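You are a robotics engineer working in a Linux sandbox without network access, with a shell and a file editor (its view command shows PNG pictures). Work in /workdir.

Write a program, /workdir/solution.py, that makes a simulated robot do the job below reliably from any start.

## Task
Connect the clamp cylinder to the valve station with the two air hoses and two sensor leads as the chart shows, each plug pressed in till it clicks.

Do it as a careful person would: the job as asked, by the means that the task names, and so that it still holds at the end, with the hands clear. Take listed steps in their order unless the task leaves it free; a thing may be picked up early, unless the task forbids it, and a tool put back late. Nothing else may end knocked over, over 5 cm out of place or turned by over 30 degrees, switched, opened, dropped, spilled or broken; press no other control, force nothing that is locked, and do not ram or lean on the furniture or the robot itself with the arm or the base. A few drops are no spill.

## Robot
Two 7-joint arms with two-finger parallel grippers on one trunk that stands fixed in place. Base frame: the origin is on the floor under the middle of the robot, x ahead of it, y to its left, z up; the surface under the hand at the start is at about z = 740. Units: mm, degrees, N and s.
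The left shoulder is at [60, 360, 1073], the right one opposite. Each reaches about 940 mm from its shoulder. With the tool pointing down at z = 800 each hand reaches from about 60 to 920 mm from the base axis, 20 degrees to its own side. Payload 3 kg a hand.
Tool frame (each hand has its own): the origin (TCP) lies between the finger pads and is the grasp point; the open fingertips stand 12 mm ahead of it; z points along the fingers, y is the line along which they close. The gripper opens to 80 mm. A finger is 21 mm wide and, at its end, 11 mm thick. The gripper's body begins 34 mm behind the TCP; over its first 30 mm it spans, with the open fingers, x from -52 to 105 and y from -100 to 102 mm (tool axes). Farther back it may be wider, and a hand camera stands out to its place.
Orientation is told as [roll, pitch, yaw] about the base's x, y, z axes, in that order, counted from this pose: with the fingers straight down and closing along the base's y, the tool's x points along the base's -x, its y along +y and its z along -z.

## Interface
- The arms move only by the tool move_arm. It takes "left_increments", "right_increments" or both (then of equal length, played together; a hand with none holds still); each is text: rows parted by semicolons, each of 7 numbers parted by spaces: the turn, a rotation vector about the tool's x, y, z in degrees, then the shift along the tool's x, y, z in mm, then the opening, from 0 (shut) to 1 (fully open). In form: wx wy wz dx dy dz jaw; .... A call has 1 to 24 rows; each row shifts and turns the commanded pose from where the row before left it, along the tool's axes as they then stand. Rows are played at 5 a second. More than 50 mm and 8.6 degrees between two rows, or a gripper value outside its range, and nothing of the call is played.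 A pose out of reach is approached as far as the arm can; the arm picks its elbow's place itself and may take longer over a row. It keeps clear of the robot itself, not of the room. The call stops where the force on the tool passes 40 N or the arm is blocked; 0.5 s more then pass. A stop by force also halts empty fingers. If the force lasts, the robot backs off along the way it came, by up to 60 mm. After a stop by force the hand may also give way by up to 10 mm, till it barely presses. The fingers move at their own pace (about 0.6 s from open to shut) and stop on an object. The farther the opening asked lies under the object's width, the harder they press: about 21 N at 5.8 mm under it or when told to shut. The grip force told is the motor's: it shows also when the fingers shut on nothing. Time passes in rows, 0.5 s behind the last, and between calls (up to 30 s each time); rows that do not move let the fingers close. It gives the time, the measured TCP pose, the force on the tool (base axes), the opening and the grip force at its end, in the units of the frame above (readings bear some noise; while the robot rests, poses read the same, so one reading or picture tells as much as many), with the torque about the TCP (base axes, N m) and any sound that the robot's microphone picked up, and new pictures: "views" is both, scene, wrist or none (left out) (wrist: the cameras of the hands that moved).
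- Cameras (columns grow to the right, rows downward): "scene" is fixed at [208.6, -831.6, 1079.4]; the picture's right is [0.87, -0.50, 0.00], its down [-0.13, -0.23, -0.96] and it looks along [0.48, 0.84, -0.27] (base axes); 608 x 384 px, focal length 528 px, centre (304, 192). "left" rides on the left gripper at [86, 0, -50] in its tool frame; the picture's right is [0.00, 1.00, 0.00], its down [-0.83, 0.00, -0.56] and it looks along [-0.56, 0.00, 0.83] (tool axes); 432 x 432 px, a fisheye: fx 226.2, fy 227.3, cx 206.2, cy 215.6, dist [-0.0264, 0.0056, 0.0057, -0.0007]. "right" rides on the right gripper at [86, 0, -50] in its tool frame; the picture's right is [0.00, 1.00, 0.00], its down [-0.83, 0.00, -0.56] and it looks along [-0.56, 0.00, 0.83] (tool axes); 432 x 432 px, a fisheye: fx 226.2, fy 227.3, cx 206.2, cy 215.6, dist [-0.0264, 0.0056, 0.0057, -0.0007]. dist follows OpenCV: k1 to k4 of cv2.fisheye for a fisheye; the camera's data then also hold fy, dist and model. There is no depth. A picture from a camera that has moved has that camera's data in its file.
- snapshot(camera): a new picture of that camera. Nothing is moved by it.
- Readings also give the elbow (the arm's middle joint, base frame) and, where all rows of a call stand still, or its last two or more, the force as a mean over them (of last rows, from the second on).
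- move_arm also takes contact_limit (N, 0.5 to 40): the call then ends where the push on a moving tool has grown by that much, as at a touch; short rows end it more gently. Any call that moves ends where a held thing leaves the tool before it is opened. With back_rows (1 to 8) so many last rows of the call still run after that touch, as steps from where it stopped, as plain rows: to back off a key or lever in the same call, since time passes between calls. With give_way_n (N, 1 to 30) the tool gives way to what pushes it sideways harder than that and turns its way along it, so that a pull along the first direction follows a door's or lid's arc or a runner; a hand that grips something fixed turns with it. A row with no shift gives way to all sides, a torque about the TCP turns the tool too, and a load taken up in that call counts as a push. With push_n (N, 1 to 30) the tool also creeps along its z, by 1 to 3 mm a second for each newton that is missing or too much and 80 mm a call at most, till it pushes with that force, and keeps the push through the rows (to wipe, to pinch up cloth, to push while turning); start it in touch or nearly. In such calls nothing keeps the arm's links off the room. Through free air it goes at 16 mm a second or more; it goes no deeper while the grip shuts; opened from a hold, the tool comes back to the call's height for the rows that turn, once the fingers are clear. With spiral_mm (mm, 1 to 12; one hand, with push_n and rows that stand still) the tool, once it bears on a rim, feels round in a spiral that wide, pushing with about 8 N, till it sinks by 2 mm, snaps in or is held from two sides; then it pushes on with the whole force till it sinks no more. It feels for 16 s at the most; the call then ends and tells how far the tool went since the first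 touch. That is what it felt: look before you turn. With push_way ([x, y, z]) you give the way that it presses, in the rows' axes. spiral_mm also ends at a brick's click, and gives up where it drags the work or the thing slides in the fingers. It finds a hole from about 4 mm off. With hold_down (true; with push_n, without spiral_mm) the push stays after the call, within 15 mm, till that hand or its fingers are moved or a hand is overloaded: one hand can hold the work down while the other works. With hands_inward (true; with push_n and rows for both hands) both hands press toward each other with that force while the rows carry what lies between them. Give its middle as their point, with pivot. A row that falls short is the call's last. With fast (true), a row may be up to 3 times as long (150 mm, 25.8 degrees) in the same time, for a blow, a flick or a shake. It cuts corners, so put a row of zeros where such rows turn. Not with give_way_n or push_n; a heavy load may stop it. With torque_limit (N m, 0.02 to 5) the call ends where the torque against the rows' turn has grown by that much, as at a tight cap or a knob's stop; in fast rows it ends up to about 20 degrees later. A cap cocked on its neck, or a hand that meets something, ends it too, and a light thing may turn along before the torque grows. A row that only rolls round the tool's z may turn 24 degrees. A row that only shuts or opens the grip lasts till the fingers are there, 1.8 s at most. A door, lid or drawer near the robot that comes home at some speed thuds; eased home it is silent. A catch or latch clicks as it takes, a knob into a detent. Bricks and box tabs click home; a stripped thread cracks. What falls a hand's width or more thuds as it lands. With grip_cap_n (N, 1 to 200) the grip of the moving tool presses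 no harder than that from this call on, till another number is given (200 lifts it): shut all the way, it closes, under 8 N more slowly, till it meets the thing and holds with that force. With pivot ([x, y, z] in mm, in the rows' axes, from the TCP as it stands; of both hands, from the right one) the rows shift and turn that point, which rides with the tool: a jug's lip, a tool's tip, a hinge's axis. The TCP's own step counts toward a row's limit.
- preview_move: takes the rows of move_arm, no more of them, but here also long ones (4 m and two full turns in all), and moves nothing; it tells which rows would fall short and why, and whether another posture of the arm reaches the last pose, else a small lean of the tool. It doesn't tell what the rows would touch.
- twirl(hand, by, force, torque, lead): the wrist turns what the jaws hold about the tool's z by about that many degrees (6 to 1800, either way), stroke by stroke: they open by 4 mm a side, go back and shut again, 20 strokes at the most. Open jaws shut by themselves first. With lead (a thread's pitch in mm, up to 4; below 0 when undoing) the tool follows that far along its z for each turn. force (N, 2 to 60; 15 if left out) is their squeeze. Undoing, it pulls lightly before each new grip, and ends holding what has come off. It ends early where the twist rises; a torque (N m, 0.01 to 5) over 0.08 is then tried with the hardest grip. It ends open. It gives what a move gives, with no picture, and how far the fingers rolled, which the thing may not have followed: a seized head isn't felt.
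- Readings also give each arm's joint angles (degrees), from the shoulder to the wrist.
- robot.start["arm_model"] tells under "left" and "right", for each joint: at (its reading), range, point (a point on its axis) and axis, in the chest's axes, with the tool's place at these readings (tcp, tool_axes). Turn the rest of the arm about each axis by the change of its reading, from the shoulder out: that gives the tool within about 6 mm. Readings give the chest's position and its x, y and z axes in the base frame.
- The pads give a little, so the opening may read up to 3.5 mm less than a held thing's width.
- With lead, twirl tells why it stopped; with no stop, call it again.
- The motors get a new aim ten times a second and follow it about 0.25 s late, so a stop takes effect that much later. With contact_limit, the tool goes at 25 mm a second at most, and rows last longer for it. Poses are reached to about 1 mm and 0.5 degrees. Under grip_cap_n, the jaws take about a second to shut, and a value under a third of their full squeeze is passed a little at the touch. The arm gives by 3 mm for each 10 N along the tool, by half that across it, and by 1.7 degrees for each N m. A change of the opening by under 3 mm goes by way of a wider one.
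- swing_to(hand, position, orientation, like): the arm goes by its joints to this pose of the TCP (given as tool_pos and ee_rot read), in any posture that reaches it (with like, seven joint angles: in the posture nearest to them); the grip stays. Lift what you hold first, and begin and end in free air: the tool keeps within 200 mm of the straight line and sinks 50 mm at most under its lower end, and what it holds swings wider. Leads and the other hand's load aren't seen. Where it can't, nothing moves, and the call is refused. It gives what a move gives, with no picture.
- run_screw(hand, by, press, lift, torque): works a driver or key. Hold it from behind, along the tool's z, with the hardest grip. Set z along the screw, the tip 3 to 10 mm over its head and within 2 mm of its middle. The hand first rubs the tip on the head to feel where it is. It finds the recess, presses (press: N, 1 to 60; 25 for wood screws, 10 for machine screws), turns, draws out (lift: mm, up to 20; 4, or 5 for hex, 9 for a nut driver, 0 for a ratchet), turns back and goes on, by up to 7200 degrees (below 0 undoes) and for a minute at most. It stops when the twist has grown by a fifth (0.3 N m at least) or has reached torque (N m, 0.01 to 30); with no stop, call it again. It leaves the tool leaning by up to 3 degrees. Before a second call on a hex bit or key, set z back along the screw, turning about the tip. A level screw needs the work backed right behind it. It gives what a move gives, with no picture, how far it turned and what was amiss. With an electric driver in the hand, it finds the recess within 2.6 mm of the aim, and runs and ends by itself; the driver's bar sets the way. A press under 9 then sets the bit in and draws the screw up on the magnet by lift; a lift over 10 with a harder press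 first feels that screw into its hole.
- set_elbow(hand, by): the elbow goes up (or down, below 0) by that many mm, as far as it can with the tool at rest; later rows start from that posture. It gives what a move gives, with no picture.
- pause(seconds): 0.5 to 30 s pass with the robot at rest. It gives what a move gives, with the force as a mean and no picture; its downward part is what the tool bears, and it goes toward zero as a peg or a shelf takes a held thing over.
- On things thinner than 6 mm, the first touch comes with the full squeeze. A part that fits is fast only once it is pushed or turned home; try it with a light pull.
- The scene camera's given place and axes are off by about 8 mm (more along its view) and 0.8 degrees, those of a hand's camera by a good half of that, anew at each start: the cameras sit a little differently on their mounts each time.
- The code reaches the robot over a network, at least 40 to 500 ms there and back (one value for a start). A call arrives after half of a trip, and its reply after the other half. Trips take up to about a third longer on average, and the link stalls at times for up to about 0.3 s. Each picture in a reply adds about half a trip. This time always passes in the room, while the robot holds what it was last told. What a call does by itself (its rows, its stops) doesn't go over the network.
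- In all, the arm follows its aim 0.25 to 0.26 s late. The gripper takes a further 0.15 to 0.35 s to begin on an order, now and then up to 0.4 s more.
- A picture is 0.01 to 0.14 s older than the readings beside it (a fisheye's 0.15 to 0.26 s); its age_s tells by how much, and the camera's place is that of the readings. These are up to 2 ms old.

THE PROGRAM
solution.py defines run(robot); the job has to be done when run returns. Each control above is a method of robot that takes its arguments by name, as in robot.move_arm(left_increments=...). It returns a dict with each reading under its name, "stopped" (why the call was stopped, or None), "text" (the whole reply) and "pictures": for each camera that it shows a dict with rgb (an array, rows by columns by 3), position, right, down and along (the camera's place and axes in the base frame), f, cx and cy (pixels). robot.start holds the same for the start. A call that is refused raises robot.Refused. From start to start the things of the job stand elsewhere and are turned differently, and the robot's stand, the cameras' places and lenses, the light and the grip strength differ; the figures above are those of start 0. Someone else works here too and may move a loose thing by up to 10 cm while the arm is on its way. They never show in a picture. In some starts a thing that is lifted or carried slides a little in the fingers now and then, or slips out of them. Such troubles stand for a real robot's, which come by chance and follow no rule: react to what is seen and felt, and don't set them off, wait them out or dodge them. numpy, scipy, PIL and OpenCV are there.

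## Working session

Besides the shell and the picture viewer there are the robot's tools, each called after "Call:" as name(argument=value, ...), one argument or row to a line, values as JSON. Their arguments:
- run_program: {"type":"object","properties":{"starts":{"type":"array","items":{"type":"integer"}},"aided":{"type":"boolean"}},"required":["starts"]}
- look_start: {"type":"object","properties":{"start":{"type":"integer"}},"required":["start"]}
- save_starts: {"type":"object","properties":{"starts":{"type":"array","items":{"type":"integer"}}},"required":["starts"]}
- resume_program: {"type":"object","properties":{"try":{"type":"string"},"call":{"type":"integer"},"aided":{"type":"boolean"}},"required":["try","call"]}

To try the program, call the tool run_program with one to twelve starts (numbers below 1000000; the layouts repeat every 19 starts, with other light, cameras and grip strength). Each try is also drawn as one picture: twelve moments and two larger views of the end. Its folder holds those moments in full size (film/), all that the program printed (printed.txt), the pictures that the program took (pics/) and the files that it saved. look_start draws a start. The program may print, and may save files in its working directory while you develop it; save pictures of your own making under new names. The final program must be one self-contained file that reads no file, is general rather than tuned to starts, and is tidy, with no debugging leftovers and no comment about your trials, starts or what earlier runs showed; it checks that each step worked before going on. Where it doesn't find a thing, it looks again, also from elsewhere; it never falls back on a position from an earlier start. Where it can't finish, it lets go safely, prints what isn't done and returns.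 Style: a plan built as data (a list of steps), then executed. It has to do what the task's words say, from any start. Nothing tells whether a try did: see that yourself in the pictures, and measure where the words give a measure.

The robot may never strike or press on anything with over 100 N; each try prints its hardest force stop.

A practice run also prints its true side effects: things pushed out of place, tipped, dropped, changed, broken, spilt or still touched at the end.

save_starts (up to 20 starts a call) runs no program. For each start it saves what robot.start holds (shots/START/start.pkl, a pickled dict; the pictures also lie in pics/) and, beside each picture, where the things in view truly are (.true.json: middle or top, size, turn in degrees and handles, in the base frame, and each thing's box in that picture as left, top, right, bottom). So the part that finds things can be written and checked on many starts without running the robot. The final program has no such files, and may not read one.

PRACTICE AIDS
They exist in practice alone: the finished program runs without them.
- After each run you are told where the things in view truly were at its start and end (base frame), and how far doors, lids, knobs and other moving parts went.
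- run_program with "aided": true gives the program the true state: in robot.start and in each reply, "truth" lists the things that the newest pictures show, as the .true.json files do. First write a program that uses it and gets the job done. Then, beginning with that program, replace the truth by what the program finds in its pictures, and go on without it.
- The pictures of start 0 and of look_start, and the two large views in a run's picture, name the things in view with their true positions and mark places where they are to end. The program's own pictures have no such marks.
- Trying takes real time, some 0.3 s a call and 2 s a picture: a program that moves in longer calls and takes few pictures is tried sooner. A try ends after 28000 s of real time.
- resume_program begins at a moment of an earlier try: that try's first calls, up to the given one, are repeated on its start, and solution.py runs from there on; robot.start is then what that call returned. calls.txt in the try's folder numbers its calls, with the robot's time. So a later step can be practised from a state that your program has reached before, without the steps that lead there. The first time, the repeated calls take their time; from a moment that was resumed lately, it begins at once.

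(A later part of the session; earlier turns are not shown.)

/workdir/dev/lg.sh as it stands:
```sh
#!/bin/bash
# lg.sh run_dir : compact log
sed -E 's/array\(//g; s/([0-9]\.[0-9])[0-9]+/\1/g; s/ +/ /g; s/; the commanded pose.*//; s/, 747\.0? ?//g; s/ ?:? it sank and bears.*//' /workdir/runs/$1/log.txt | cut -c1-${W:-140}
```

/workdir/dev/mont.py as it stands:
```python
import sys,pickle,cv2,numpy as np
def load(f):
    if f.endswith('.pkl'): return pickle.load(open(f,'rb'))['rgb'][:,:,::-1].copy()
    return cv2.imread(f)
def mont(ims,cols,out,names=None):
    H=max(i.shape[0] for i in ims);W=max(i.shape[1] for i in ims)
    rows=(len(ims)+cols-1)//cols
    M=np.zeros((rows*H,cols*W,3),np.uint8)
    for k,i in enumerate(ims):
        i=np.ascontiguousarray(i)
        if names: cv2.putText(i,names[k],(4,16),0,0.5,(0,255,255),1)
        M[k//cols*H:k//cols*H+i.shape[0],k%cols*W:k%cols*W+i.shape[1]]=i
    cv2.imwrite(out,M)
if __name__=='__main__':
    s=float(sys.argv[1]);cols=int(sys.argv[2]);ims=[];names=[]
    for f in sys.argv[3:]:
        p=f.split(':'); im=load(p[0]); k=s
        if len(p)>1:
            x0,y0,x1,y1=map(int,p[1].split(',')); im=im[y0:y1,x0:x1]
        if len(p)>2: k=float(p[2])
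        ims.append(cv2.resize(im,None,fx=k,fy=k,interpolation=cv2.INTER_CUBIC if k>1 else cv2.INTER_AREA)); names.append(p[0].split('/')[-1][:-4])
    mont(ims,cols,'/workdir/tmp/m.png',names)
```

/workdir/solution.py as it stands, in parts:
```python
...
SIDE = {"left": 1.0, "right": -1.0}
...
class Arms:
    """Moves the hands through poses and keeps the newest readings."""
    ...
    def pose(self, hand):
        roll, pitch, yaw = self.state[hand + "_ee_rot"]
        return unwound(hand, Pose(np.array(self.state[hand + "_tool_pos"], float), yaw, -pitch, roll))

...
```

Call:
run_program(
  starts=[20,21,22,23,24,25,26,27,28,29,30,31],
  aided=true,
)

```text
start 20: the program ran to its end; ended at 1007 s after 440 calls; force stops 0; side effects: none; picture: runs/009_start20/film.png
truly, at the start (base frame, mm): air hose middle [661.0, 90.0, 743.0]; hose plug middle [629.0, 350.0, 747.0], turned 3.0 degrees; hose plug middle [692.0, -170.0, 747.0], turned 8.0 degrees; air hose middle [607.0, -50.0, 745.0]; hose plug middle [667.0, 256.0, 748.0], turned -106.0 degrees; hose plug middle [561.0, -358.0, 747.0], turned -10.0 degrees; sensor lead middle [523.0, 45.0, 743.0]; sensor plug middle [559.0, 303.0, 747.0], turned -20.0 degrees; sensor plug middle [486.0, -213.0, 747.0], turned -19.0 degrees; sensor lead middle [488.0, 33.0, 743.0]; sensor plug middle [524.0, 241.0, 747.0], turned -13.0 degrees; sensor plug middle [451.0, -174.0, 747.0], turned -13.0 degrees
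truly, at the end (base frame, mm): air hose middle [769.0, 35.0, 923.0]; hose plug middle [765.0, 175.0, 802.0], turned 0.0 degrees; hose plug middle [765.0, -105.0, 801.0], turned -178.0 degrees; air hose middle [773.0, -65.0, 935.0]; hose plug middle [765.0, 125.0, 801.0], turned 0.0 degrees; hose plug middle [765.0, -255.0, 801.0], turned -178.0 degrees; sensor lead middle [769.0, -64.0, 923.0]; sensor plug middle [765.0, 75.0, 803.0], turned 2.0 degrees; sensor plug middle [765.0, -205.0, 803.0], turned 179.0 degrees; sensor lead middle [764.0, -62.0, 907.0]; sensor plug middle [764.0, 25.0, 803.0], turned 57.0 degrees; sensor plug middle [764.0, -155.0, 804.0], turned 113.0 degrees
connect blue: the right hand fell short of its goal
connect black: the right hand fell short of its goal
connect black: the right hand fell short of its goal
connect black: the right hand fell short of its goal
connect black: the right hand fell short of its goal
connect yellow: a move was stopped: stopped in row 20 (left hand): the arm was blocked (arm near the other arm); the commanded pose is now the measure
not done: [] 1001.3

start 21: the program crashed; ended at 370 s after 187 calls; force stops 0; side effects: none; picture: runs/009_start21/film.png
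truly, at the start (base frame, mm): air hose middle [548.0, -61.0, 745.0]; hose plug middle [577.0, 198.0, 747.0], turned 8.0 degrees; hose plug middle [478.0, -311.0, 747.0], turned -26.0 degrees; air hose middle [466.0, -44.0, 746.0]; hose plug middle [423.0, 260.0, 747.0], turned 1.0 degrees; hose plug middle [595.0, -320.0, 747.0], turned -142.0 degrees; sensor lead middle [558.0, -77.0, 743.0]; sensor plug middle [507.0, 174.0, 747.0], turned -177.0 degrees; sensor plug middle [617.0, -324.0, 747.0], turned 30.0 degrees; sensor lead middle [481.0, 33.0, 743.0]; sensor plug middle [491.0, 243.0, 747.0], turned -6.0 degrees; sensor plug middle [469.0, -176.0, 747.0], turned 136.0 degrees; connection chart middle [850.0, -80.0, 873.0], turned -94.0 degrees
truly, at the end (base frame, mm): air hose middle [557.0, 53.0, 826.0]; hose plug middle [665.0, 175.0, 801.0], turned -46.0 degrees; hose plug middle [539.0, -157.0, 747.0], turned -162.0 degrees; air hose middle [665.0, -66.0, 936.0]; hose plug middle [665.0, 125.0, 802.0], turned 13.0 degrees; hose plug middle [664.0, -255.0, 801.0], turned 158.0 degrees; sensor lead middle [558.0, -77.0, 743.0]; sensor plug middle [507.0, 174.0, 747.0], turned -176.0 degrees; sensor plug middle [617.0, -324.0, 747.0], turned 30.0 degrees; sensor lead middle [481.0, 33.0, 743.0]; sensor plug middle [491.0, 243.0, 747.0], turned -3.0 degrees; sensor plug middle [469.0, -176.0, 747.0], turned -179.0 degrees; connection chart middle [850.0, -80.0, 873.0], turned -94.0 degrees
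connect red: the left hand fell short of its goal
connect red: the left hand fell short of its goal
connect red: the left hand fell short of its goal
connect red: the left hand fell short of its goal
connect red: the left hand fell short of its goal
connect black: the left hand fell short of its goal
connect black: the left hand fell short of its goal
connect black: the left hand fell short of its goal
connect black: the left hand fell short of its goal
connect black: the left hand fell short of its goal
connect yellow: the left hand fell short of its goal
connect yellow: the left hand fell short of its goal
connect yellow: the left hand fell short of its goal
connect yellow: the left hand fell short of its goal
connect yellow: the left hand fell short of its goal
Traceback (most recent call last):
  File "solution.py", line 1189, in run
    job.survey(); robot.snapshot(camera='scene')  #dev
    ~~~~~~~~~~^^
  File "solution.py", line 914, in survey
    self.withdraw(k)
    ~~~~~~~~~~~~~^^^
  File "solution.py", line 867, in withdraw
    self.arms.go(ways)
    ~~~~~~~~~~~~^^^^^^
  File "solution.py", line 249, in go
    raise Trouble(f"the {hand} hand fell short of its goal")
<run_path>.Trouble: the left hand fell short of its goal

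start 22: the program ran to its end; ended at 974 s after 431 calls; force stops 0; side effects: none; picture: runs/009_start22/film.png
truly, at the start (base frame, mm): air hose middle [655.0, 41.0, 745.0]; hose plug middle [670.0, 302.0, 747.0], turned -4.0 degrees; hose plug middle [608.0, -216.0, 747.0], turned 169.0 degrees; air hose middle [627.0, -24.0, 743.0]; hose plug middle [579.0, 284.0, 747.0], turned -4.0 degrees; hose plug middle [662.0, -333.0, 747.0], turned -1.0 degrees; sensor lead middle [475.0, 58.0, 743.0]; sensor plug middle [532.0, 312.0, 747.0], turned -23.0 degrees; sensor plug middle [419.0, -196.0, 747.0], turned -23.0 degrees; sensor lead middle [504.0, 49.0, 745.0]; sensor plug middle [470.0, 256.0, 747.0], turned 8.0 degrees; sensor plug middle [500.0, -158.0, 747.0], turned 171.0 degrees; connection chart middle [899.0, -58.0, 873.0], turned -86.0 degrees
truly, at the end (base frame, mm): air hose middle [722.0, 35.0, 922.0]; hose plug middle [715.0, 175.0, 801.0], turned 23.0 degrees; hose plug middle [715.0, -105.0, 801.0], turned 159.0 degrees; air hose middle [721.0, -65.0, 937.0]; hose plug middle [715.0, 125.0, 802.0], turned -1.0 degrees; hose plug middle [715.0, -255.0, 802.0], turned -180.0 degrees; sensor lead middle [722.0, -65.0, 924.0]; sensor plug middle [715.0, 75.0, 803.0], turned -1.0 degrees; sensor plug middle [716.0, -205.0, 804.0], turned -180.0 degrees; sensor lead middle [713.0, -49.0, 907.0]; sensor plug middle [715.0, 25.0, 803.0], turned -23.0 degrees; sensor plug middle [716.0, -155.0, 805.0], turned -179.0 degrees
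connect red: a move was stopped: stopped in row 20 (left hand): the arm was blocked (arm near the other arm); the commanded pose is now the measured o
connect blue: the blue plug does not lie free
connect black: the black plug does not click into X2
connect black: the right hand fell short of its goal
not done: [] 969.6

start 23: the program ran to its end; ended at 576 s after 292 calls; force stops 1, the hardest at 40 N; side effects: none; picture: runs/009_start23/film.png
truly, at the start (base frame, mm): air hose middle [701.0, 27.0, 743.0]; hose plug middle [709.0, 289.0, 747.0], turned -17.0 degrees; hose plug middle [692.0, -235.0, 747.0], turned -19.0 degrees; air hose middle [578.0, -52.0, 743.0]; hose plug middle [567.0, 259.0, 747.0], turned 3.0 degrees; hose plug middle [589.0, -364.0, 747.0], turned -1.0 degrees; sensor lead middle [626.0, -167.0, 743.0]; sensor plug middle [659.0, 91.0, 747.0], turned -19.0 degrees; sensor plug middle [594.0, -426.0, 747.0], turned -18.0 degrees; sensor lead middle [537.0, -20.0, 743.0]; sensor plug middle [558.0, 189.0, 747.0], turned 0.0 degrees; sensor plug middle [516.0, -229.0, 747.0], turned -1.0 degrees
truly, at the end (base frame, mm): air hose middle [771.0, -15.0, 924.0]; hose plug middle [765.0, 125.0, 801.0], turned -4.0 degrees; hose plug middle [765.0, -155.0, 803.0], turned 176.0 degrees; air hose middle [769.0, -115.0, 936.0]; hose plug middle [765.0, 75.0, 801.0], turned 0.0 degrees; hose plug middle [765.0, -305.0, 803.0], turned 179.0 degrees; sensor lead middle [768.0, -116.0, 924.0]; sensor plug middle [765.0, 25.0, 804.0], turned 23.0 degrees; sensor plug middle [764.0, -255.0, 804.0], turned 156.0 degrees; sensor lead middle [766.0, -114.0, 909.0]; sensor plug middle [765.0, -25.0, 804.0], turned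 -2.0 degrees; sensor plug middle [764.0, -205.0, 804.0], turned 178.0 degrees
not done: [] 572.6

start 24: the program ran to its end; ended at 656 s after 370 calls; force stops 1, the hardest at 40 N; side effects: none; picture: runs/009_start24/film.png
truly, at the start (base frame, mm): air hose middle [573.0, 31.0, 743.0]; hose plug middle [569.0, 291.0, 747.0], turned -12.0 degrees; hose plug middle [582.0, -229.0, 747.0], turned -14.0 degrees; air hose middle [564.0, -20.0, 745.0]; hose plug middle [604.0, 289.0, 747.0], turned 172.0 degrees; hose plug middle [536.0, -331.0, 747.0], turned -4.0 degrees; sensor lead middle [604.0, -101.0, 743.0]; sensor plug middle [619.0, 159.0, 747.0], turned -14.0 degrees; sensor plug middle [589.0, -361.0, 747.0], turned -14.0 degrees; sensor lead middle [545.0, 22.0, 743.0]; sensor plug middle [549.0, 232.0, 747.0], turned -2.0 degrees; sensor plug middle [536.0, -188.0, 747.0], turned 178.0 degrees
truly, at the end (base frame, mm): air hose middle [770.0, -15.0, 923.0]; hose plug middle [765.0, 125.0, 801.0], turned -2.0 degrees; hose plug middle [765.0, -155.0, 801.0], turned -178.0 degrees; air hose middle [792.0, -114.0, 933.0]; hose plug middle [765.0, 75.0, 801.0], turned 0.0 degrees; hose plug middle [765.0, -305.0, 803.0], turned -179.0 degrees; sensor lead middle [770.0, -115.0, 923.0]; sensor plug middle [765.0, 25.0, 804.0], turned 0.0 degrees; sensor plug middle [765.0, -255.0, 803.0], turned 179.0 degrees; sensor lead middle [767.0, -115.0, 909.0]; sensor plug middle [765.0, -25.0, 803.0], turned -1.0 degrees; sensor plug middle [765.0, -205.0, 804.0], turned -179.0 degrees
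connect blue: a move was stopped: stopped in row 5 (right hand): the held thing left the tool; the commanded pose is now the measured one
connect blue: a move was stopped: stopped in row 11 (left hand): the held thing left the tool; the commanded pose is now the measured one
connect blue: the right hand fell short of its goal
connect red: a move was stopped: stopped in row 19 (left hand): the arm was blocked (arm near the other arm); the commanded pose is now the measured o
not done: [] 653.1

start 25: the program ran to its end; ended at 552 s after 274 calls; force stops 0; side effects: none; picture: runs/009_start25/film.png
truly, at the start (base frame, mm): air hose middle [617.0, -99.0, 747.0]; hose plug middle [537.0, 151.0, 747.0], turned 16.0 degrees; hose plug middle [699.0, -348.0, 747.0], turned -159.0 degrees; air hose middle [648.0, -127.0, 743.0]; hose plug middle [640.0, 185.0, 747.0], turned -2.0 degrees; hose plug middle [653.0, -439.0, 747.0], turned -3.0 degrees; sensor lead middle [560.0, -11.0, 744.0]; sensor plug middle [598.0, 247.0, 747.0], turned -7.0 degrees; sensor plug middle [513.0, -267.0, 747.0], turned 178.0 degrees; sensor lead middle [528.0, -156.0, 743.0]; sensor plug middle [517.0, 53.0, 747.0], turned 179.0 degrees; sensor plug middle [565.0, -363.0, 747.0], turned 9.0 degrees
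truly, at the end (base frame, mm): air hose middle [768.0, -66.0, 922.0]; hose plug middle [765.0, 75.0, 802.0], turned 89.0 degrees; hose plug middle [765.0, -205.0, 801.0], turned 93.0 degrees; air hose middle [766.0, -165.0, 936.0]; hose plug middle [765.0, 25.0, 802.0], turned 0.0 degrees; hose plug middle [765.0, -355.0, 801.0], turned -180.0 degrees; sensor lead middle [768.0, -165.0, 923.0]; sensor plug middle [765.0, -25.0, 803.0], turned 22.0 degrees; sensor plug middle [765.0, -305.0, 803.0], turned 159.0 degrees; sensor lead middle [767.0, -165.0, 909.0]; sensor plug middle [765.0, -75.0, 804.0], turned -22.0 degrees; sensor plug middle [765.0, -255.0, 803.0], turned -157.0 degrees
not done: [] 548.4

start 26: the program ran to its end; ended at 899 s after 492 calls; force stops 0; side effects: none; picture: runs/009_start26/film.png
truly, at the start (base frame, mm): air hose middle [679.0, 41.0, 744.0]; hose plug middle [626.0, 296.0, 747.0], turned 6.0 degrees; hose plug middle [770.0, -203.0, 753.0], turned -156.0 degrees; air hose middle [704.0, 38.0, 746.0]; hose plug middle [673.0, 347.0, 747.0], turned 6.0 degrees; hose plug middle [693.0, -272.0, 747.0], turned 172.0 degrees; sensor lead middle [567.0, 76.0, 743.0]; sensor plug middle [588.0, 336.0, 747.0], turned -16.0 degrees; sensor plug middle [546.0, -183.0, 747.0], turned -16.0 degrees; sensor lead middle [625.0, 38.0, 743.0]; sensor plug middle [617.0, 248.0, 747.0], turned 0.0 degrees; sensor plug middle [634.0, -172.0, 747.0], turned 0.0 degrees
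truly, at the end (base frame, mm): air hose middle [822.0, 85.0, 923.0]; hose plug middle [815.0, 225.0, 801.0], turned 0.0 degrees; hose plug middle [815.0, -55.0, 801.0], turned 176.0 degrees; air hose middle [825.0, -18.0, 935.0]; hose plug middle [815.0, 175.0, 803.0], turned -1.0 degrees; hose plug middle [815.0, -205.0, 801.0], turned 130.0 degrees; sensor lead middle [820.0, -21.0, 919.0]; sensor plug middle [815.0, 125.0, 803.0], turned 90.0 degrees; sensor plug middle [814.0, -155.0, 803.0], turned 86.0 degrees; sensor lead middle [818.0, -15.0, 908.0]; sensor plug middle [815.0, 75.0, 803.0], turned 0.0 degrees; sensor plug middle [814.0, -105.0, 803.0], turned 179.0 degrees
connect blue: the plug has slipped from the left hand
connect blue: the left hand fell short of its goal
connect red: the red plug does not lie free
connect yellow: a move was stopped: stopped in row 16 (left hand): the held thing left the tool; the commanded pose is now the measured one
connect yellow: the yellow plugs cannot be laid ready
not done: [] 894.7

start 27: the program ran to its end; ended at 948 s after 503 calls; force stops 0; side effects: none; picture: runs/009_start27/film.png
truly, at the start (base frame, mm): air hose middle [585.0, 75.0, 745.0]; hose plug middle [585.0, 336.0, 747.0], turned 179.0 degrees; hose plug middle [578.0, -186.0, 747.0], turned -9.0 degrees; air hose middle [577.0, 94.0, 743.0]; hose plug middle [648.0, 397.0, 747.0], turned -18.0 degrees; hose plug middle [520.0, -212.0, 747.0], turned -180.0 degrees; sensor lead middle [507.0, 135.0, 743.0]; sensor plug middle [515.0, 396.0, 747.0], turned -13.0 degrees; sensor plug middle [498.0, -125.0, 747.0], turned -13.0 degrees; sensor lead middle [438.0, 0.0, 743.0]; sensor plug middle [480.0, 207.0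, 747.0], turned -14.0 degrees; sensor plug middle [395.0, -206.0, 747.0], turned -14.0 degrees
truly, at the end (base frame, mm): air hose middle [680.0, 85.0, 922.0]; hose plug middle [665.0, 225.0, 801.0], turned 0.0 degrees; hose plug middle [665.0, -55.0, 801.0], turned 180.0 degrees; air hose middle [665.0, -15.0, 936.0]; hose plug middle [665.0, 175.0, 801.0], turned -2.0 degrees; hose plug middle [665.0, -205.0, 801.0], turned -180.0 degrees; sensor lead middle [681.0, -22.0, 917.0]; sensor plug middle [665.0, 125.0, 803.0], turned 90.0 degrees; sensor plug middle [665.0, -156.0, 803.0], turned 95.0 degrees; sensor lead middle [673.0, -25.0, 907.0]; sensor plug middle [666.0, 75.0, 804.0], turned 0.0 degrees; sensor plug middle [665.0, -105.0, 803.0], turned 90.0 degrees
connect red: the left hand did not get hold
connect black: the left hand fell short of its goal
connect yellow: a move was stopped: stopped in row 17 (left hand): the held thing left the tool; the commanded pose is now the measured one
not done: [] 944.1

start 28: the program ran to its end; ended at 544 s after 274 calls; force stops 1, the hardest at 40 N; side effects: none; picture: runs/009_start28/film.png
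truly, at the start (base frame, mm): air hose middle [689.0, -163.0, 743.0]; hose plug middle [705.0, 99.0, 747.0], turned -18.0 degrees; hose plug middle [674.0, -425.0, 747.0], turned -21.0 degrees; air hose middle [665.0, -79.0, 743.0]; hose plug middle [707.0, 230.0, 747.0], turned -16.0 degrees; hose plug middle [623.0, -388.0, 747.0], turned -18.0 degrees; sensor lead middle [539.0, -164.0, 743.0]; sensor plug middle [572.0, 94.0, 747.0], turned -19.0 degrees; sensor plug middle [506.0, -423.0, 747.0], turned -18.0 degrees; sensor lead middle [507.0, -112.0, 743.0]; sensor plug middle [507.0, 98.0, 747.0], turned -3.0 degrees; sensor plug middle [507.0, -323.0, 747.0], turned -2.0 degrees
truly, at the end (base frame, mm): air hose middle [767.0, -115.0, 923.0]; hose plug middle [765.0, 25.0, 801.0], turned 0.0 degrees; hose plug middle [765.0, -255.0, 802.0], turned 180.0 degrees; air hose middle [770.0, -216.0, 936.0]; hose plug middle [765.0, -25.0, 801.0], turned 0.0 degrees; hose plug middle [765.0, -405.0, 802.0], turned -177.0 degrees; sensor lead middle [765.0, -215.0, 923.0]; sensor plug middle [764.0, -75.0, 803.0], turned 1.0 degrees; sensor plug middle [765.0, -355.0, 803.0], turned -180.0 degrees; sensor lead middle [764.0, -214.0, 908.0]; sensor plug middle [764.0, -125.0, 803.0], turned -1.0 degrees; sensor plug middle [764.0, -305.0, 803.0], turned -175.0 degrees
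connect blue: the right hand fell short of its goal
not done: [] 540.3

start 29: the program crashed; ended at 402 s after 210 calls; force stops 0; side effects: none; picture: runs/009_start29/film.png
truly, at the start (base frame, mm): air hose middle [568.0, 17.0, 743.0]; hose plug middle [500.0, 268.0, 747.0], turned 3.0 degrees; hose plug middle [638.0, -235.0, 747.0], turned -49.0 degrees; air hose middle [545.0, 26.0, 745.0]; hose plug middle [607.0, 327.0, 747.0], turned -176.0 degrees; hose plug middle [499.0, -277.0, 747.0], turned -171.0 degrees; sensor lead middle [495.0, 77.0, 743.0]; sensor plug middle [437.0, 330.0, 747.0], turned 2.0 degrees; sensor plug middle [554.0, -177.0, 747.0], turned -13.0 degrees; sensor lead middle [422.0, 77.0, 743.0]; sensor plug middle [395.0, 286.0, 747.0], turned 5.0 degrees; sensor plug middle [449.0, -132.0, 747.0], turned 5.0 degrees
truly, at the end (base frame, mm): air hose middle [622.0, 33.0, 826.0]; hose plug middle [715.0, 175.0, 802.0], turned -1.0 degrees; hose plug middle [598.0, -189.0, 747.0], turned -168.0 degrees; air hose middle [714.0, -65.0, 936.0]; hose plug middle [715.0, 125.0, 802.0], turned 0.0 degrees; hose plug middle [714.0, -255.0, 802.0], turned 175.0 degrees; sensor lead middle [495.0, 76.0, 743.0]; sensor plug middle [434.0, 330.0, 747.0], turned 13.0 degrees; sensor plug middle [550.0, -178.0, 747.0], turned -170.0 degrees; sensor lead middle [422.0, 77.0, 743.0]; sensor plug middle [395.0, 286.0, 747.0], turned 5.0 degrees; sensor plug middle [449.0, -132.0, 747.0], turned 5.0 degrees; connection chart middle [927.0, -13.0, 873.0], turned -93.0 degrees
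connect red: a move was stopped: stopped in row 20 (left hand): the arm was blocked (arm near the other arm); the commanded pose is now the measured o
connect red: the left hand fell short of its goal
connect red: the left hand fell short of its goal
connect red: the left hand fell short of its goal
connect red: the left hand fell short of its goal
connect black: the left hand fell short of its goal
connect black: the left hand fell short of its goal
connect black: the left hand fell short of its goal
connect black: the left hand fell short of its goal
connect black: the left hand fell short of its goal
connect yellow: the left hand fell short of its goal
connect yellow: the left hand fell short of its goal
connect yellow: the left hand fell short of its goal
connect yellow: the left hand fell short of its goal
connect yellow: the left hand fell short of its goal
Traceback (most recent call last):
  File "solution.py", line 1189, in run
    job.survey(); robot.snapshot(camera='scene')  #dev
    ~~~~~~~~~~^^
  File "solution.py", line 914, in survey
    self.withdraw(k)
    ~~~~~~~~~~~~~^^^
  File "solution.py", line 867, in withdraw
    self.arms.go(ways)
    ~~~~~~~~~~~~^^^^^^
  File "solution.py", line 249, in go
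    raise Trouble(f"the {hand} hand fell short of its goal")
<run_path>.Trouble: the left hand fell short of its goal

start 30: the program ran to its end; ended at 722 s after 326 calls; force stops 1, the hardest at 40 N; side effects: none; picture: runs/009_start30/film.png
truly, at the start (base frame, mm): air hose middle [698.0, -173.0, 744.0]; hose plug middle [684.0, 88.0, 747.0], turned -175.0 degrees; hose plug middle [710.0, -434.0, 747.0], turned 5.0 degrees; air hose middle [551.0, -75.0, 744.0]; hose plug middle [582.0, 235.0, 747.0], turned 0.0 degrees; hose plug middle [517.0, -385.0, 747.0], turned 180.0 degrees; sensor lead middle [551.0, -81.0, 744.0]; sensor plug middle [502.0, 174.0, 747.0], turned 13.0 degrees; sensor plug middle [601.0, -337.0, 747.0], turned 13.0 degrees; sensor lead middle [534.0, -31.0, 743.0]; sensor plug middle [569.0, 175.0, 747.0], turned -3.0 degrees; sensor plug middle [505.0, -236.0, 747.0], turned -171.0 degrees
truly, at the end (base frame, mm): air hose middle [772.0, -65.0, 924.0]; hose plug middle [765.0, 75.0, 801.0], turned -21.0 degrees; hose plug middle [765.0, -205.0, 802.0], turned -158.0 degrees; air hose middle [765.0, -165.0, 936.0]; hose plug middle [765.0, 25.0, 801.0], turned 0.0 degrees; hose plug middle [765.0, -355.0, 802.0], turned 178.0 degrees; sensor lead middle [771.0, -164.0, 924.0]; sensor plug middle [765.0, -25.0, 804.0], turned 17.0 degrees; sensor plug middle [765.0, -305.0, 804.0], turned 161.0 degrees; sensor lead middle [770.0, -164.0, 908.0]; sensor plug middle [765.0, -75.0, 803.0], turned 6.0 degrees; sensor plug middle [765.0, -255.0, 804.0], turned -176.0 degrees
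connect black: the right hand fell short of its goal
connect black: the black plug does not lie free
connect black: the right hand fell short of its goal
not done: [] 717.1

start 31: the program ran to its end; ended at 910 s after 448 calls; force stops 0; side effects: none; picture: runs/009_start31/film.png
truly, at the start (base frame, mm): air hose middle [686.0, -15.0, 743.0]; hose plug middle [696.0, 247.0, 747.0], turned -8.0 degrees; hose plug middle [671.0, -276.0, 747.0], turned -13.0 degrees; air hose middle [701.0, 106.0, 748.0]; hose plug middle [755.0, 413.0, 747.0], turned 175.0 degrees; hose plug middle [656.0, -202.0, 748.0], turned -7.0 degrees; sensor lead middle [516.0, 67.0, 743.0]; sensor plug middle [537.0, 327.0, 747.0], turned -16.0 degrees; sensor plug middle [495.0, -193.0, 747.0], turned -16.0 degrees; sensor lead middle [546.0, -19.0, 743.0]; sensor plug middle [556.0, 192.0, 747.0], turned -6.0 degrees; sensor plug middle [536.0, -229.0, 747.0], turned -5.0 degrees
truly, at the end (base frame, mm): air hose middle [774.0, 85.0, 923.0]; hose plug middle [765.0, 225.0, 801.0], turned 0.0 degrees; hose plug middle [765.0, -55.0, 802.0], turned -179.0 degrees; air hose middle [781.0, -15.0, 936.0]; hose plug middle [765.0, 175.0, 803.0], turned -2.0 degrees; hose plug middle [766.0, -205.0, 802.0], turned 179.0 degrees; sensor lead middle [772.0, -15.0, 924.0]; sensor plug middle [765.0, 125.0, 804.0], turned 1.0 degrees; sensor plug middle [765.0, -155.0, 803.0], turned -179.0 degrees; sensor lead middle [770.0, -8.0, 906.0]; sensor plug middle [765.0, 75.0, 803.0], turned 92.0 degrees; sensor plug middle [765.0, -105.0, 803.0], turned 133.0 degrees
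measure the cylinder's sockets: the sockets do not show clearly
connect black: a move was stopped: stopped in row 13 (right hand): the held thing left the tool; the commanded pose is now the measured one
connect black: the black plug does not lie free
not done: [] 905.2
```

```bash
cd /workdir; for s in 21 29 20 30 28 27; do echo "--- $s"; W=110 dev/lg.sh 009_start$s | grep -B2 -m2 -E 'TROUBLE.*(short|blocked)' | grep -v '^--'; done; python3 dev/mont.py 0.6 3 runs/009_start21/film/11* runs/009_start29/film/11* runs/009_start29/film/10*
```

```text
--- 21
push [0.2, -0.2, -1.8] snap 12.9
pull True [0.1, 0.0, 0.0]
TROUBLE 332.1 the left hand fell short of its goal
RECOVER TROUBLE the left hand fell short of its goal
--- 29
grasp right 2.7 13.2
spy right picked true [-6.3, -0.2, 10.4] tilt 90 model [-7.0, -0.0, 9.7] w 13.2
TROUBLE 261.4 a move was stopped: stopped in row 20 (left hand): the arm was blocked (arm near the other arm)
push [-0.9, -0.2, -1.4] snap 13.3
pull True [0.0, 0.0, 0.0]
TROUBLE 372.1 the left hand fell short of its goal
--- 20
push [-0.7, -0.1, -0.9] snap 13.2
pull True [0.0, 0.1, 0.0]
TROUBLE 217.2 the right hand fell short of its goal
grasp left 0.2 13.2
spy left picked true [-5.1, 0.2, 7.9] tilt 90 model [-5.5, -0.0, 7.5] w 13.1
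TROUBLE 406.4 the right hand fell short of its goal
--- 30
grasp left -0.1 13.0
spy left picked true [-5.5, -0.1, 7.1] tilt 90 model [-5.2, -0.0, 7.4] w 13.0
TROUBLE 517.7 the right hand fell short of its goal
push [1.2, 0.1, -0.1] snap 12.8 
pull True [0.1, 0.0, 0.0]
TROUBLE 707.2 the right hand fell short of its goal
--- 28
push [0.6, 0.5, -1.0] snap 13.3 : the force on the tool passed its limit at 40 N (t
pull True [0.0, 0.0, 0.0]
TROUBLE 163.6 the right hand fell short of its goal
--- 27
push [1.5, 0.2, -0.3] snap 13.5 
pull True [0.1, 0.0, 0.1]
TROUBLE 535.9 the left hand fell short of its goal
```

View /workdir/tmp/m.png

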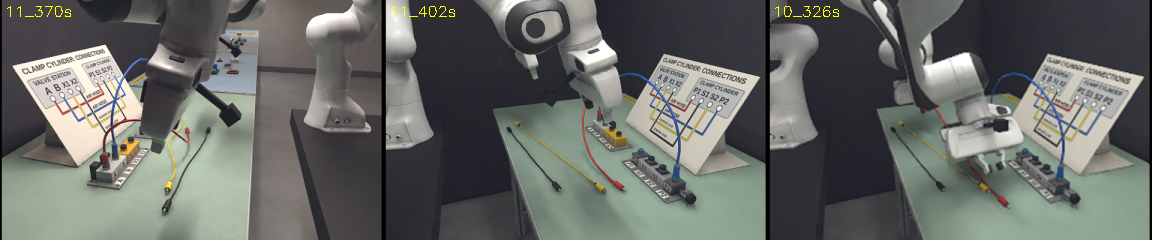

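```bash
cd /workdir && awk '{if ($2+0>320 && $2+0<337) printf "%s; ", $0}' runs/009_start21/calls.txt; echo; awk '{if ($2+0>394 && $2+0<408) printf "%s; ", $0}' runs/009_start20/calls.txt; cat > dev/r1.py <<'EOF'

def run(robot):
    a = Arms(robot)
    for h in SIDE: print(h, a.pose(h), a.state[h + '_joint angles'], a.state[h + '_elbow'])
    print(robot.start['text'][:300])
    print([j['range'] for j in robot.start['arm_model']['left']['joints']] if 'arm_model' in robot.start else '')
EOF
python3 -c "
import pickle;s=pickle.load(open('shots/0/start.pkl','rb'));m=s['arm_model']
for h in m:
  print(h,{k:(v if k!='joints' else [(j['range'],j['axis'],j['point']) for j in v]) for k,v in m[h].items()} if isinstance(m[h],dict) else m[h])" | cut -c1-900; cat src/*.py dev/tail.py dev/r1.py > solution.py
```

```text
153 322.1 s move_arm; 154 326.5 s move_arm; 155 328.4 s move_arm; 156 330.1 s move_arm; 157 332.1 s move_arm; 158 335.8 s move_arm; 
180 394.9 s move_arm; 181 396.4 s pause; 182 396.8 s snapshot; 183 397.4 s snapshot; 184 400.8 s move_arm; 185 406.4 s move_arm; left {'at': [18.29, 2.36, 5.31, 113.8, -0.24, 63.85, 23.71], 'range': [[-164.0, 164.0], [-99.0, 99.0], [-164.0, 164.0], [6.0, 174.0], [-164.0, 164.0], [-33.0, 179.0], [-209.0, 119.0]], 'point': [[60.0, 360.0, 0.0], [60.0, 360.0, 0.0], [72.4, 355.9, 315.7], [147.9, 322.9, 312.3], [496.9, 170.0, 217.1], [496.9, 170.0, 217.1], [577.5, 134.7, 110.1]], 'axis': [[0.0, 0.0, -1.0], [0.3138, 0.9495, 0.0], [-0.0391, 0.0129, -0.9992], [0.4003, 0.9164, -0.0038], [-0.8219, 0.3608, 0.4408], [0.402, 0.9156, 0.0], [0.0, 0.0, 1.0]], 'slides': [False, False, False, False, False, False, False], 'tcp': [577.5, 134.7, 10.1], 'tool_axes': [[-1.0, 0.0, 0.0], [0.0, 1.0, 0.0], [0.0, 0.0, -1.0]]}
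right {'at': [4.27, -18.16, 4.59, 143.79, 1.76, 54.33, 7.61], 'range': [[-164.0, 164.0], [-99.0, 99.0], [-164.0, 164.0], [6.0, 174.0], [-164.0, 164.0], [-33.0, 179.0], [-209.0, 119.0]], 'point': [[60.0, -360.0, 0.0], [60.0, -360.0, 0.0], [-38.2, -367.3, 300.3], [39.2, -354.9, 325.9], [395.7, -304.8, 168.9], [395.7, -304.8, 168.9], [483.0, -293.1, 61.9]], 'axis': [[0.0, 0.0, 1.0], [-0.0744, 0.9972, 0.0], [-0.3108, -0.0232, 0.9502], [-0.1501, 0.9884, -0.025], [0.8052, 0.1075, -0.5832], [-0.1324, 0.9912, 0.0], [-0.0001, 0.0, -1.0]], 'slides': [False, False, False, False, False, False, False], 'tcp': [482.9, -293.1, -38.1], 'tool_axes': [[-1.0, 0.0, 0.0001], [0.0, 1.0, 0.0], [-0.0001, 0.0, -1.0]]}
```

Call:
resume_program(
  try="009_start21",
  call=157,
)

```text
start 21: the program crashed; ended at 335 s after 0 calls; force stops 1, the hardest at 40 N; side effects: cl red line b is still touched; picture: runs/010_start21/film.png
truly, at the start (base frame, mm): air hose middle [548.0, -61.0, 745.0]; hose plug middle [577.0, 198.0, 747.0], turned 8.0 degrees; hose plug middle [478.0, -311.0, 747.0], turned -26.0 degrees; air hose middle [466.0, -44.0, 746.0]; hose plug middle [423.0, 260.0, 747.0], turned 1.0 degrees; hose plug middle [595.0, -320.0, 747.0], turned -142.0 degrees; sensor lead middle [558.0, -77.0, 743.0]; sensor plug middle [507.0, 174.0, 747.0], turned -177.0 degrees; sensor plug middle [617.0, -324.0, 747.0], turned 30.0 degrees; sensor lead middle [481.0, 33.0, 743.0]; sensor plug middle [491.0, 243.0, 747.0], turned -6.0 degrees; sensor plug middle [469.0, -176.0, 747.0], turned 136.0 degrees; connection chart middle [850.0, -80.0, 873.0], turned -94.0 degrees
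truly, at the end (base frame, mm): air hose middle [645.0, 44.0, 925.0]; hose plug middle [636.0, 203.0, 760.0], turned -55.0 degrees; hose plug middle [593.0, -110.0, 886.0], turned -150.0 degrees; air hose middle [670.0, -65.0, 935.0]; hose plug middle [665.0, 125.0, 802.0], turned 11.0 degrees; hose plug middle [664.0, -255.0, 801.0], turned 160.0 degrees; sensor lead middle [558.0, -77.0, 743.0]; sensor plug middle [507.0, 174.0, 747.0], turned -176.0 degrees; sensor plug middle [617.0, -324.0, 747.0], turned 30.0 degrees; sensor lead middle [481.0, 33.0, 743.0]; sensor plug middle [494.0, 243.0, 747.0], turned 178.0 degrees; sensor plug middle [471.0, -176.0, 747.0], turned 1.0 degrees; connection chart middle [850.0, -80.0, 873.0], turned -94.0 degrees
left Pose(at=array([506.2, 176.8, 904.3]), yaw=0.30000000000001137, lean=45.1, roll=0.1) [109.6, 39.9, -71.3, 138.1, 149.8, 4.5, -94.9] [58.7, 124.9, 1296.4]
right Pose(at=array([ 584.1, -110.6,  887.8]), yaw=3.8000000000000114, lean=43.3, roll=-1.0) [83.7, 39.5, -49.0, 116.8, 145.5, -3.6, -99.0] [146.0, -128.3, 1280.8]
time_s: 334.7
left_tool_pos: [506.2, 176.8, 904.3]
left_ee_rot: [0.1, -45.1, 0.3]
left_force: [0.3, 0.2, 0.4]
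left_moment: [0.01, 0.0, 0.02]
left_width: 23.8
left_grip_force: 0.0
left_joint angles: [109.6, 39.9, -71.3, 138.1, 149.8, 4.5, -94.9]
left_elbow: [58.7, 124.9, 1296.4]
right_tool_pos: [584.
Traceback (most recent call last):
  File "solution.py", line 1218, in run
    print([j['range'] for j in robot.start['arm_model']['left']['joints']] if 'arm_model' in robot.start else '')
                               ~~~~~~~~~~~~~~~~~~~~~~~~~~~~~~~~^^^^^^^^^^
KeyError: 'joints'
```

Call:
resume_program(
  try="009_start20",
  call=185,
)

```text
start 20: the program crashed; ended at 402 s after 0 calls; force stops 1, the hardest at 40 N; side effects: cl black line a is still touched; picture: runs/011_start20/film.png
truly, at the start (base frame, mm): air hose middle [661.0, 90.0, 743.0]; hose plug middle [629.0, 350.0, 747.0], turned 3.0 degrees; hose plug middle [692.0, -170.0, 747.0], turned 8.0 degrees; air hose middle [607.0, -50.0, 745.0]; hose plug middle [667.0, 256.0, 748.0], turned -106.0 degrees; hose plug middle [561.0, -358.0, 747.0], turned -10.0 degrees; sensor lead middle [523.0, 45.0, 743.0]; sensor plug middle [559.0, 303.0, 747.0], turned -20.0 degrees; sensor plug middle [486.0, -213.0, 747.0], turned -19.0 degrees; sensor lead middle [488.0, 33.0, 743.0]; sensor plug middle [524.0, 241.0, 747.0], turned -13.0 degrees; sensor plug middle [451.0, -174.0, 747.0], turned -13.0 degrees
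truly, at the end (base frame, mm): air hose middle [772.0, 30.0, 855.0]; hose plug middle [765.0, 175.0, 801.0], turned -1.0 degrees; hose plug middle [691.0, -151.0, 749.0], turned 157.0 degrees; air hose middle [792.0, -63.0, 932.0]; hose plug middle [765.0, 125.0, 801.0], turned 0.0 degrees; hose plug middle [765.0, -255.0, 803.0], turned 179.0 degrees; sensor lead middle [523.0, 45.0, 743.0]; sensor plug middle [559.0, 303.0, 747.0], turned -15.0 degrees; sensor plug middle [486.0, -213.0, 747.0], turned -9.0 degrees; sensor lead middle [486.0, 23.0, 797.0]; sensor plug middle [519.0, 210.0, 824.0], turned -100.0 degrees; sensor plug middle [451.0, -174.0, 747.0], turned 171.0 degrees
left Pose(at=array([520. , 215.1, 831.1]), yaw=-100.19999999999999, lean=-0.1, roll=0.2) [56.8, 19.6, -35.8, 139.7, 26.0, 26.3, -101.2] [192.3, 245.1, 1348.4]
right Pose(at=array([ 443.6, -138. ,  898. ]), yaw=75.4, lean=-41.6, roll=-2.3) [149.6, -68.7, -94.9, 118.6, -68.4, 117.2, 9.5] [359.2, -438.0, 1181.0]
time_s: 401.5
left_tool_pos: [520.0, 215.1, 831.1]
left_ee_rot: [0.2, 0.1, -100.2]
left_force: [0.4, 0.2, 0.4]
left_moment: [0.03, 0.01, -0.03]
left_width: 13.0
left_grip_force: 24.3
left_joint angles: [56.8, 19.6, -35.8, 139.7, 26.0, 26.3, -101.2]
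left_elbow: [192.3, 245.1, 1348.4]
right_tool_pos: 
Traceback (most recent call last):
  File "solution.py", line 1218, in run
    print([j['range'] for j in robot.start['arm_model']['left']['joints']] if 'arm_model' in robot.start else '')
                               ~~~~~~~~~~~~~~~~~~~~~~~~~~~~~~~~^^^^^^^^^^
KeyError: 'joints'
```

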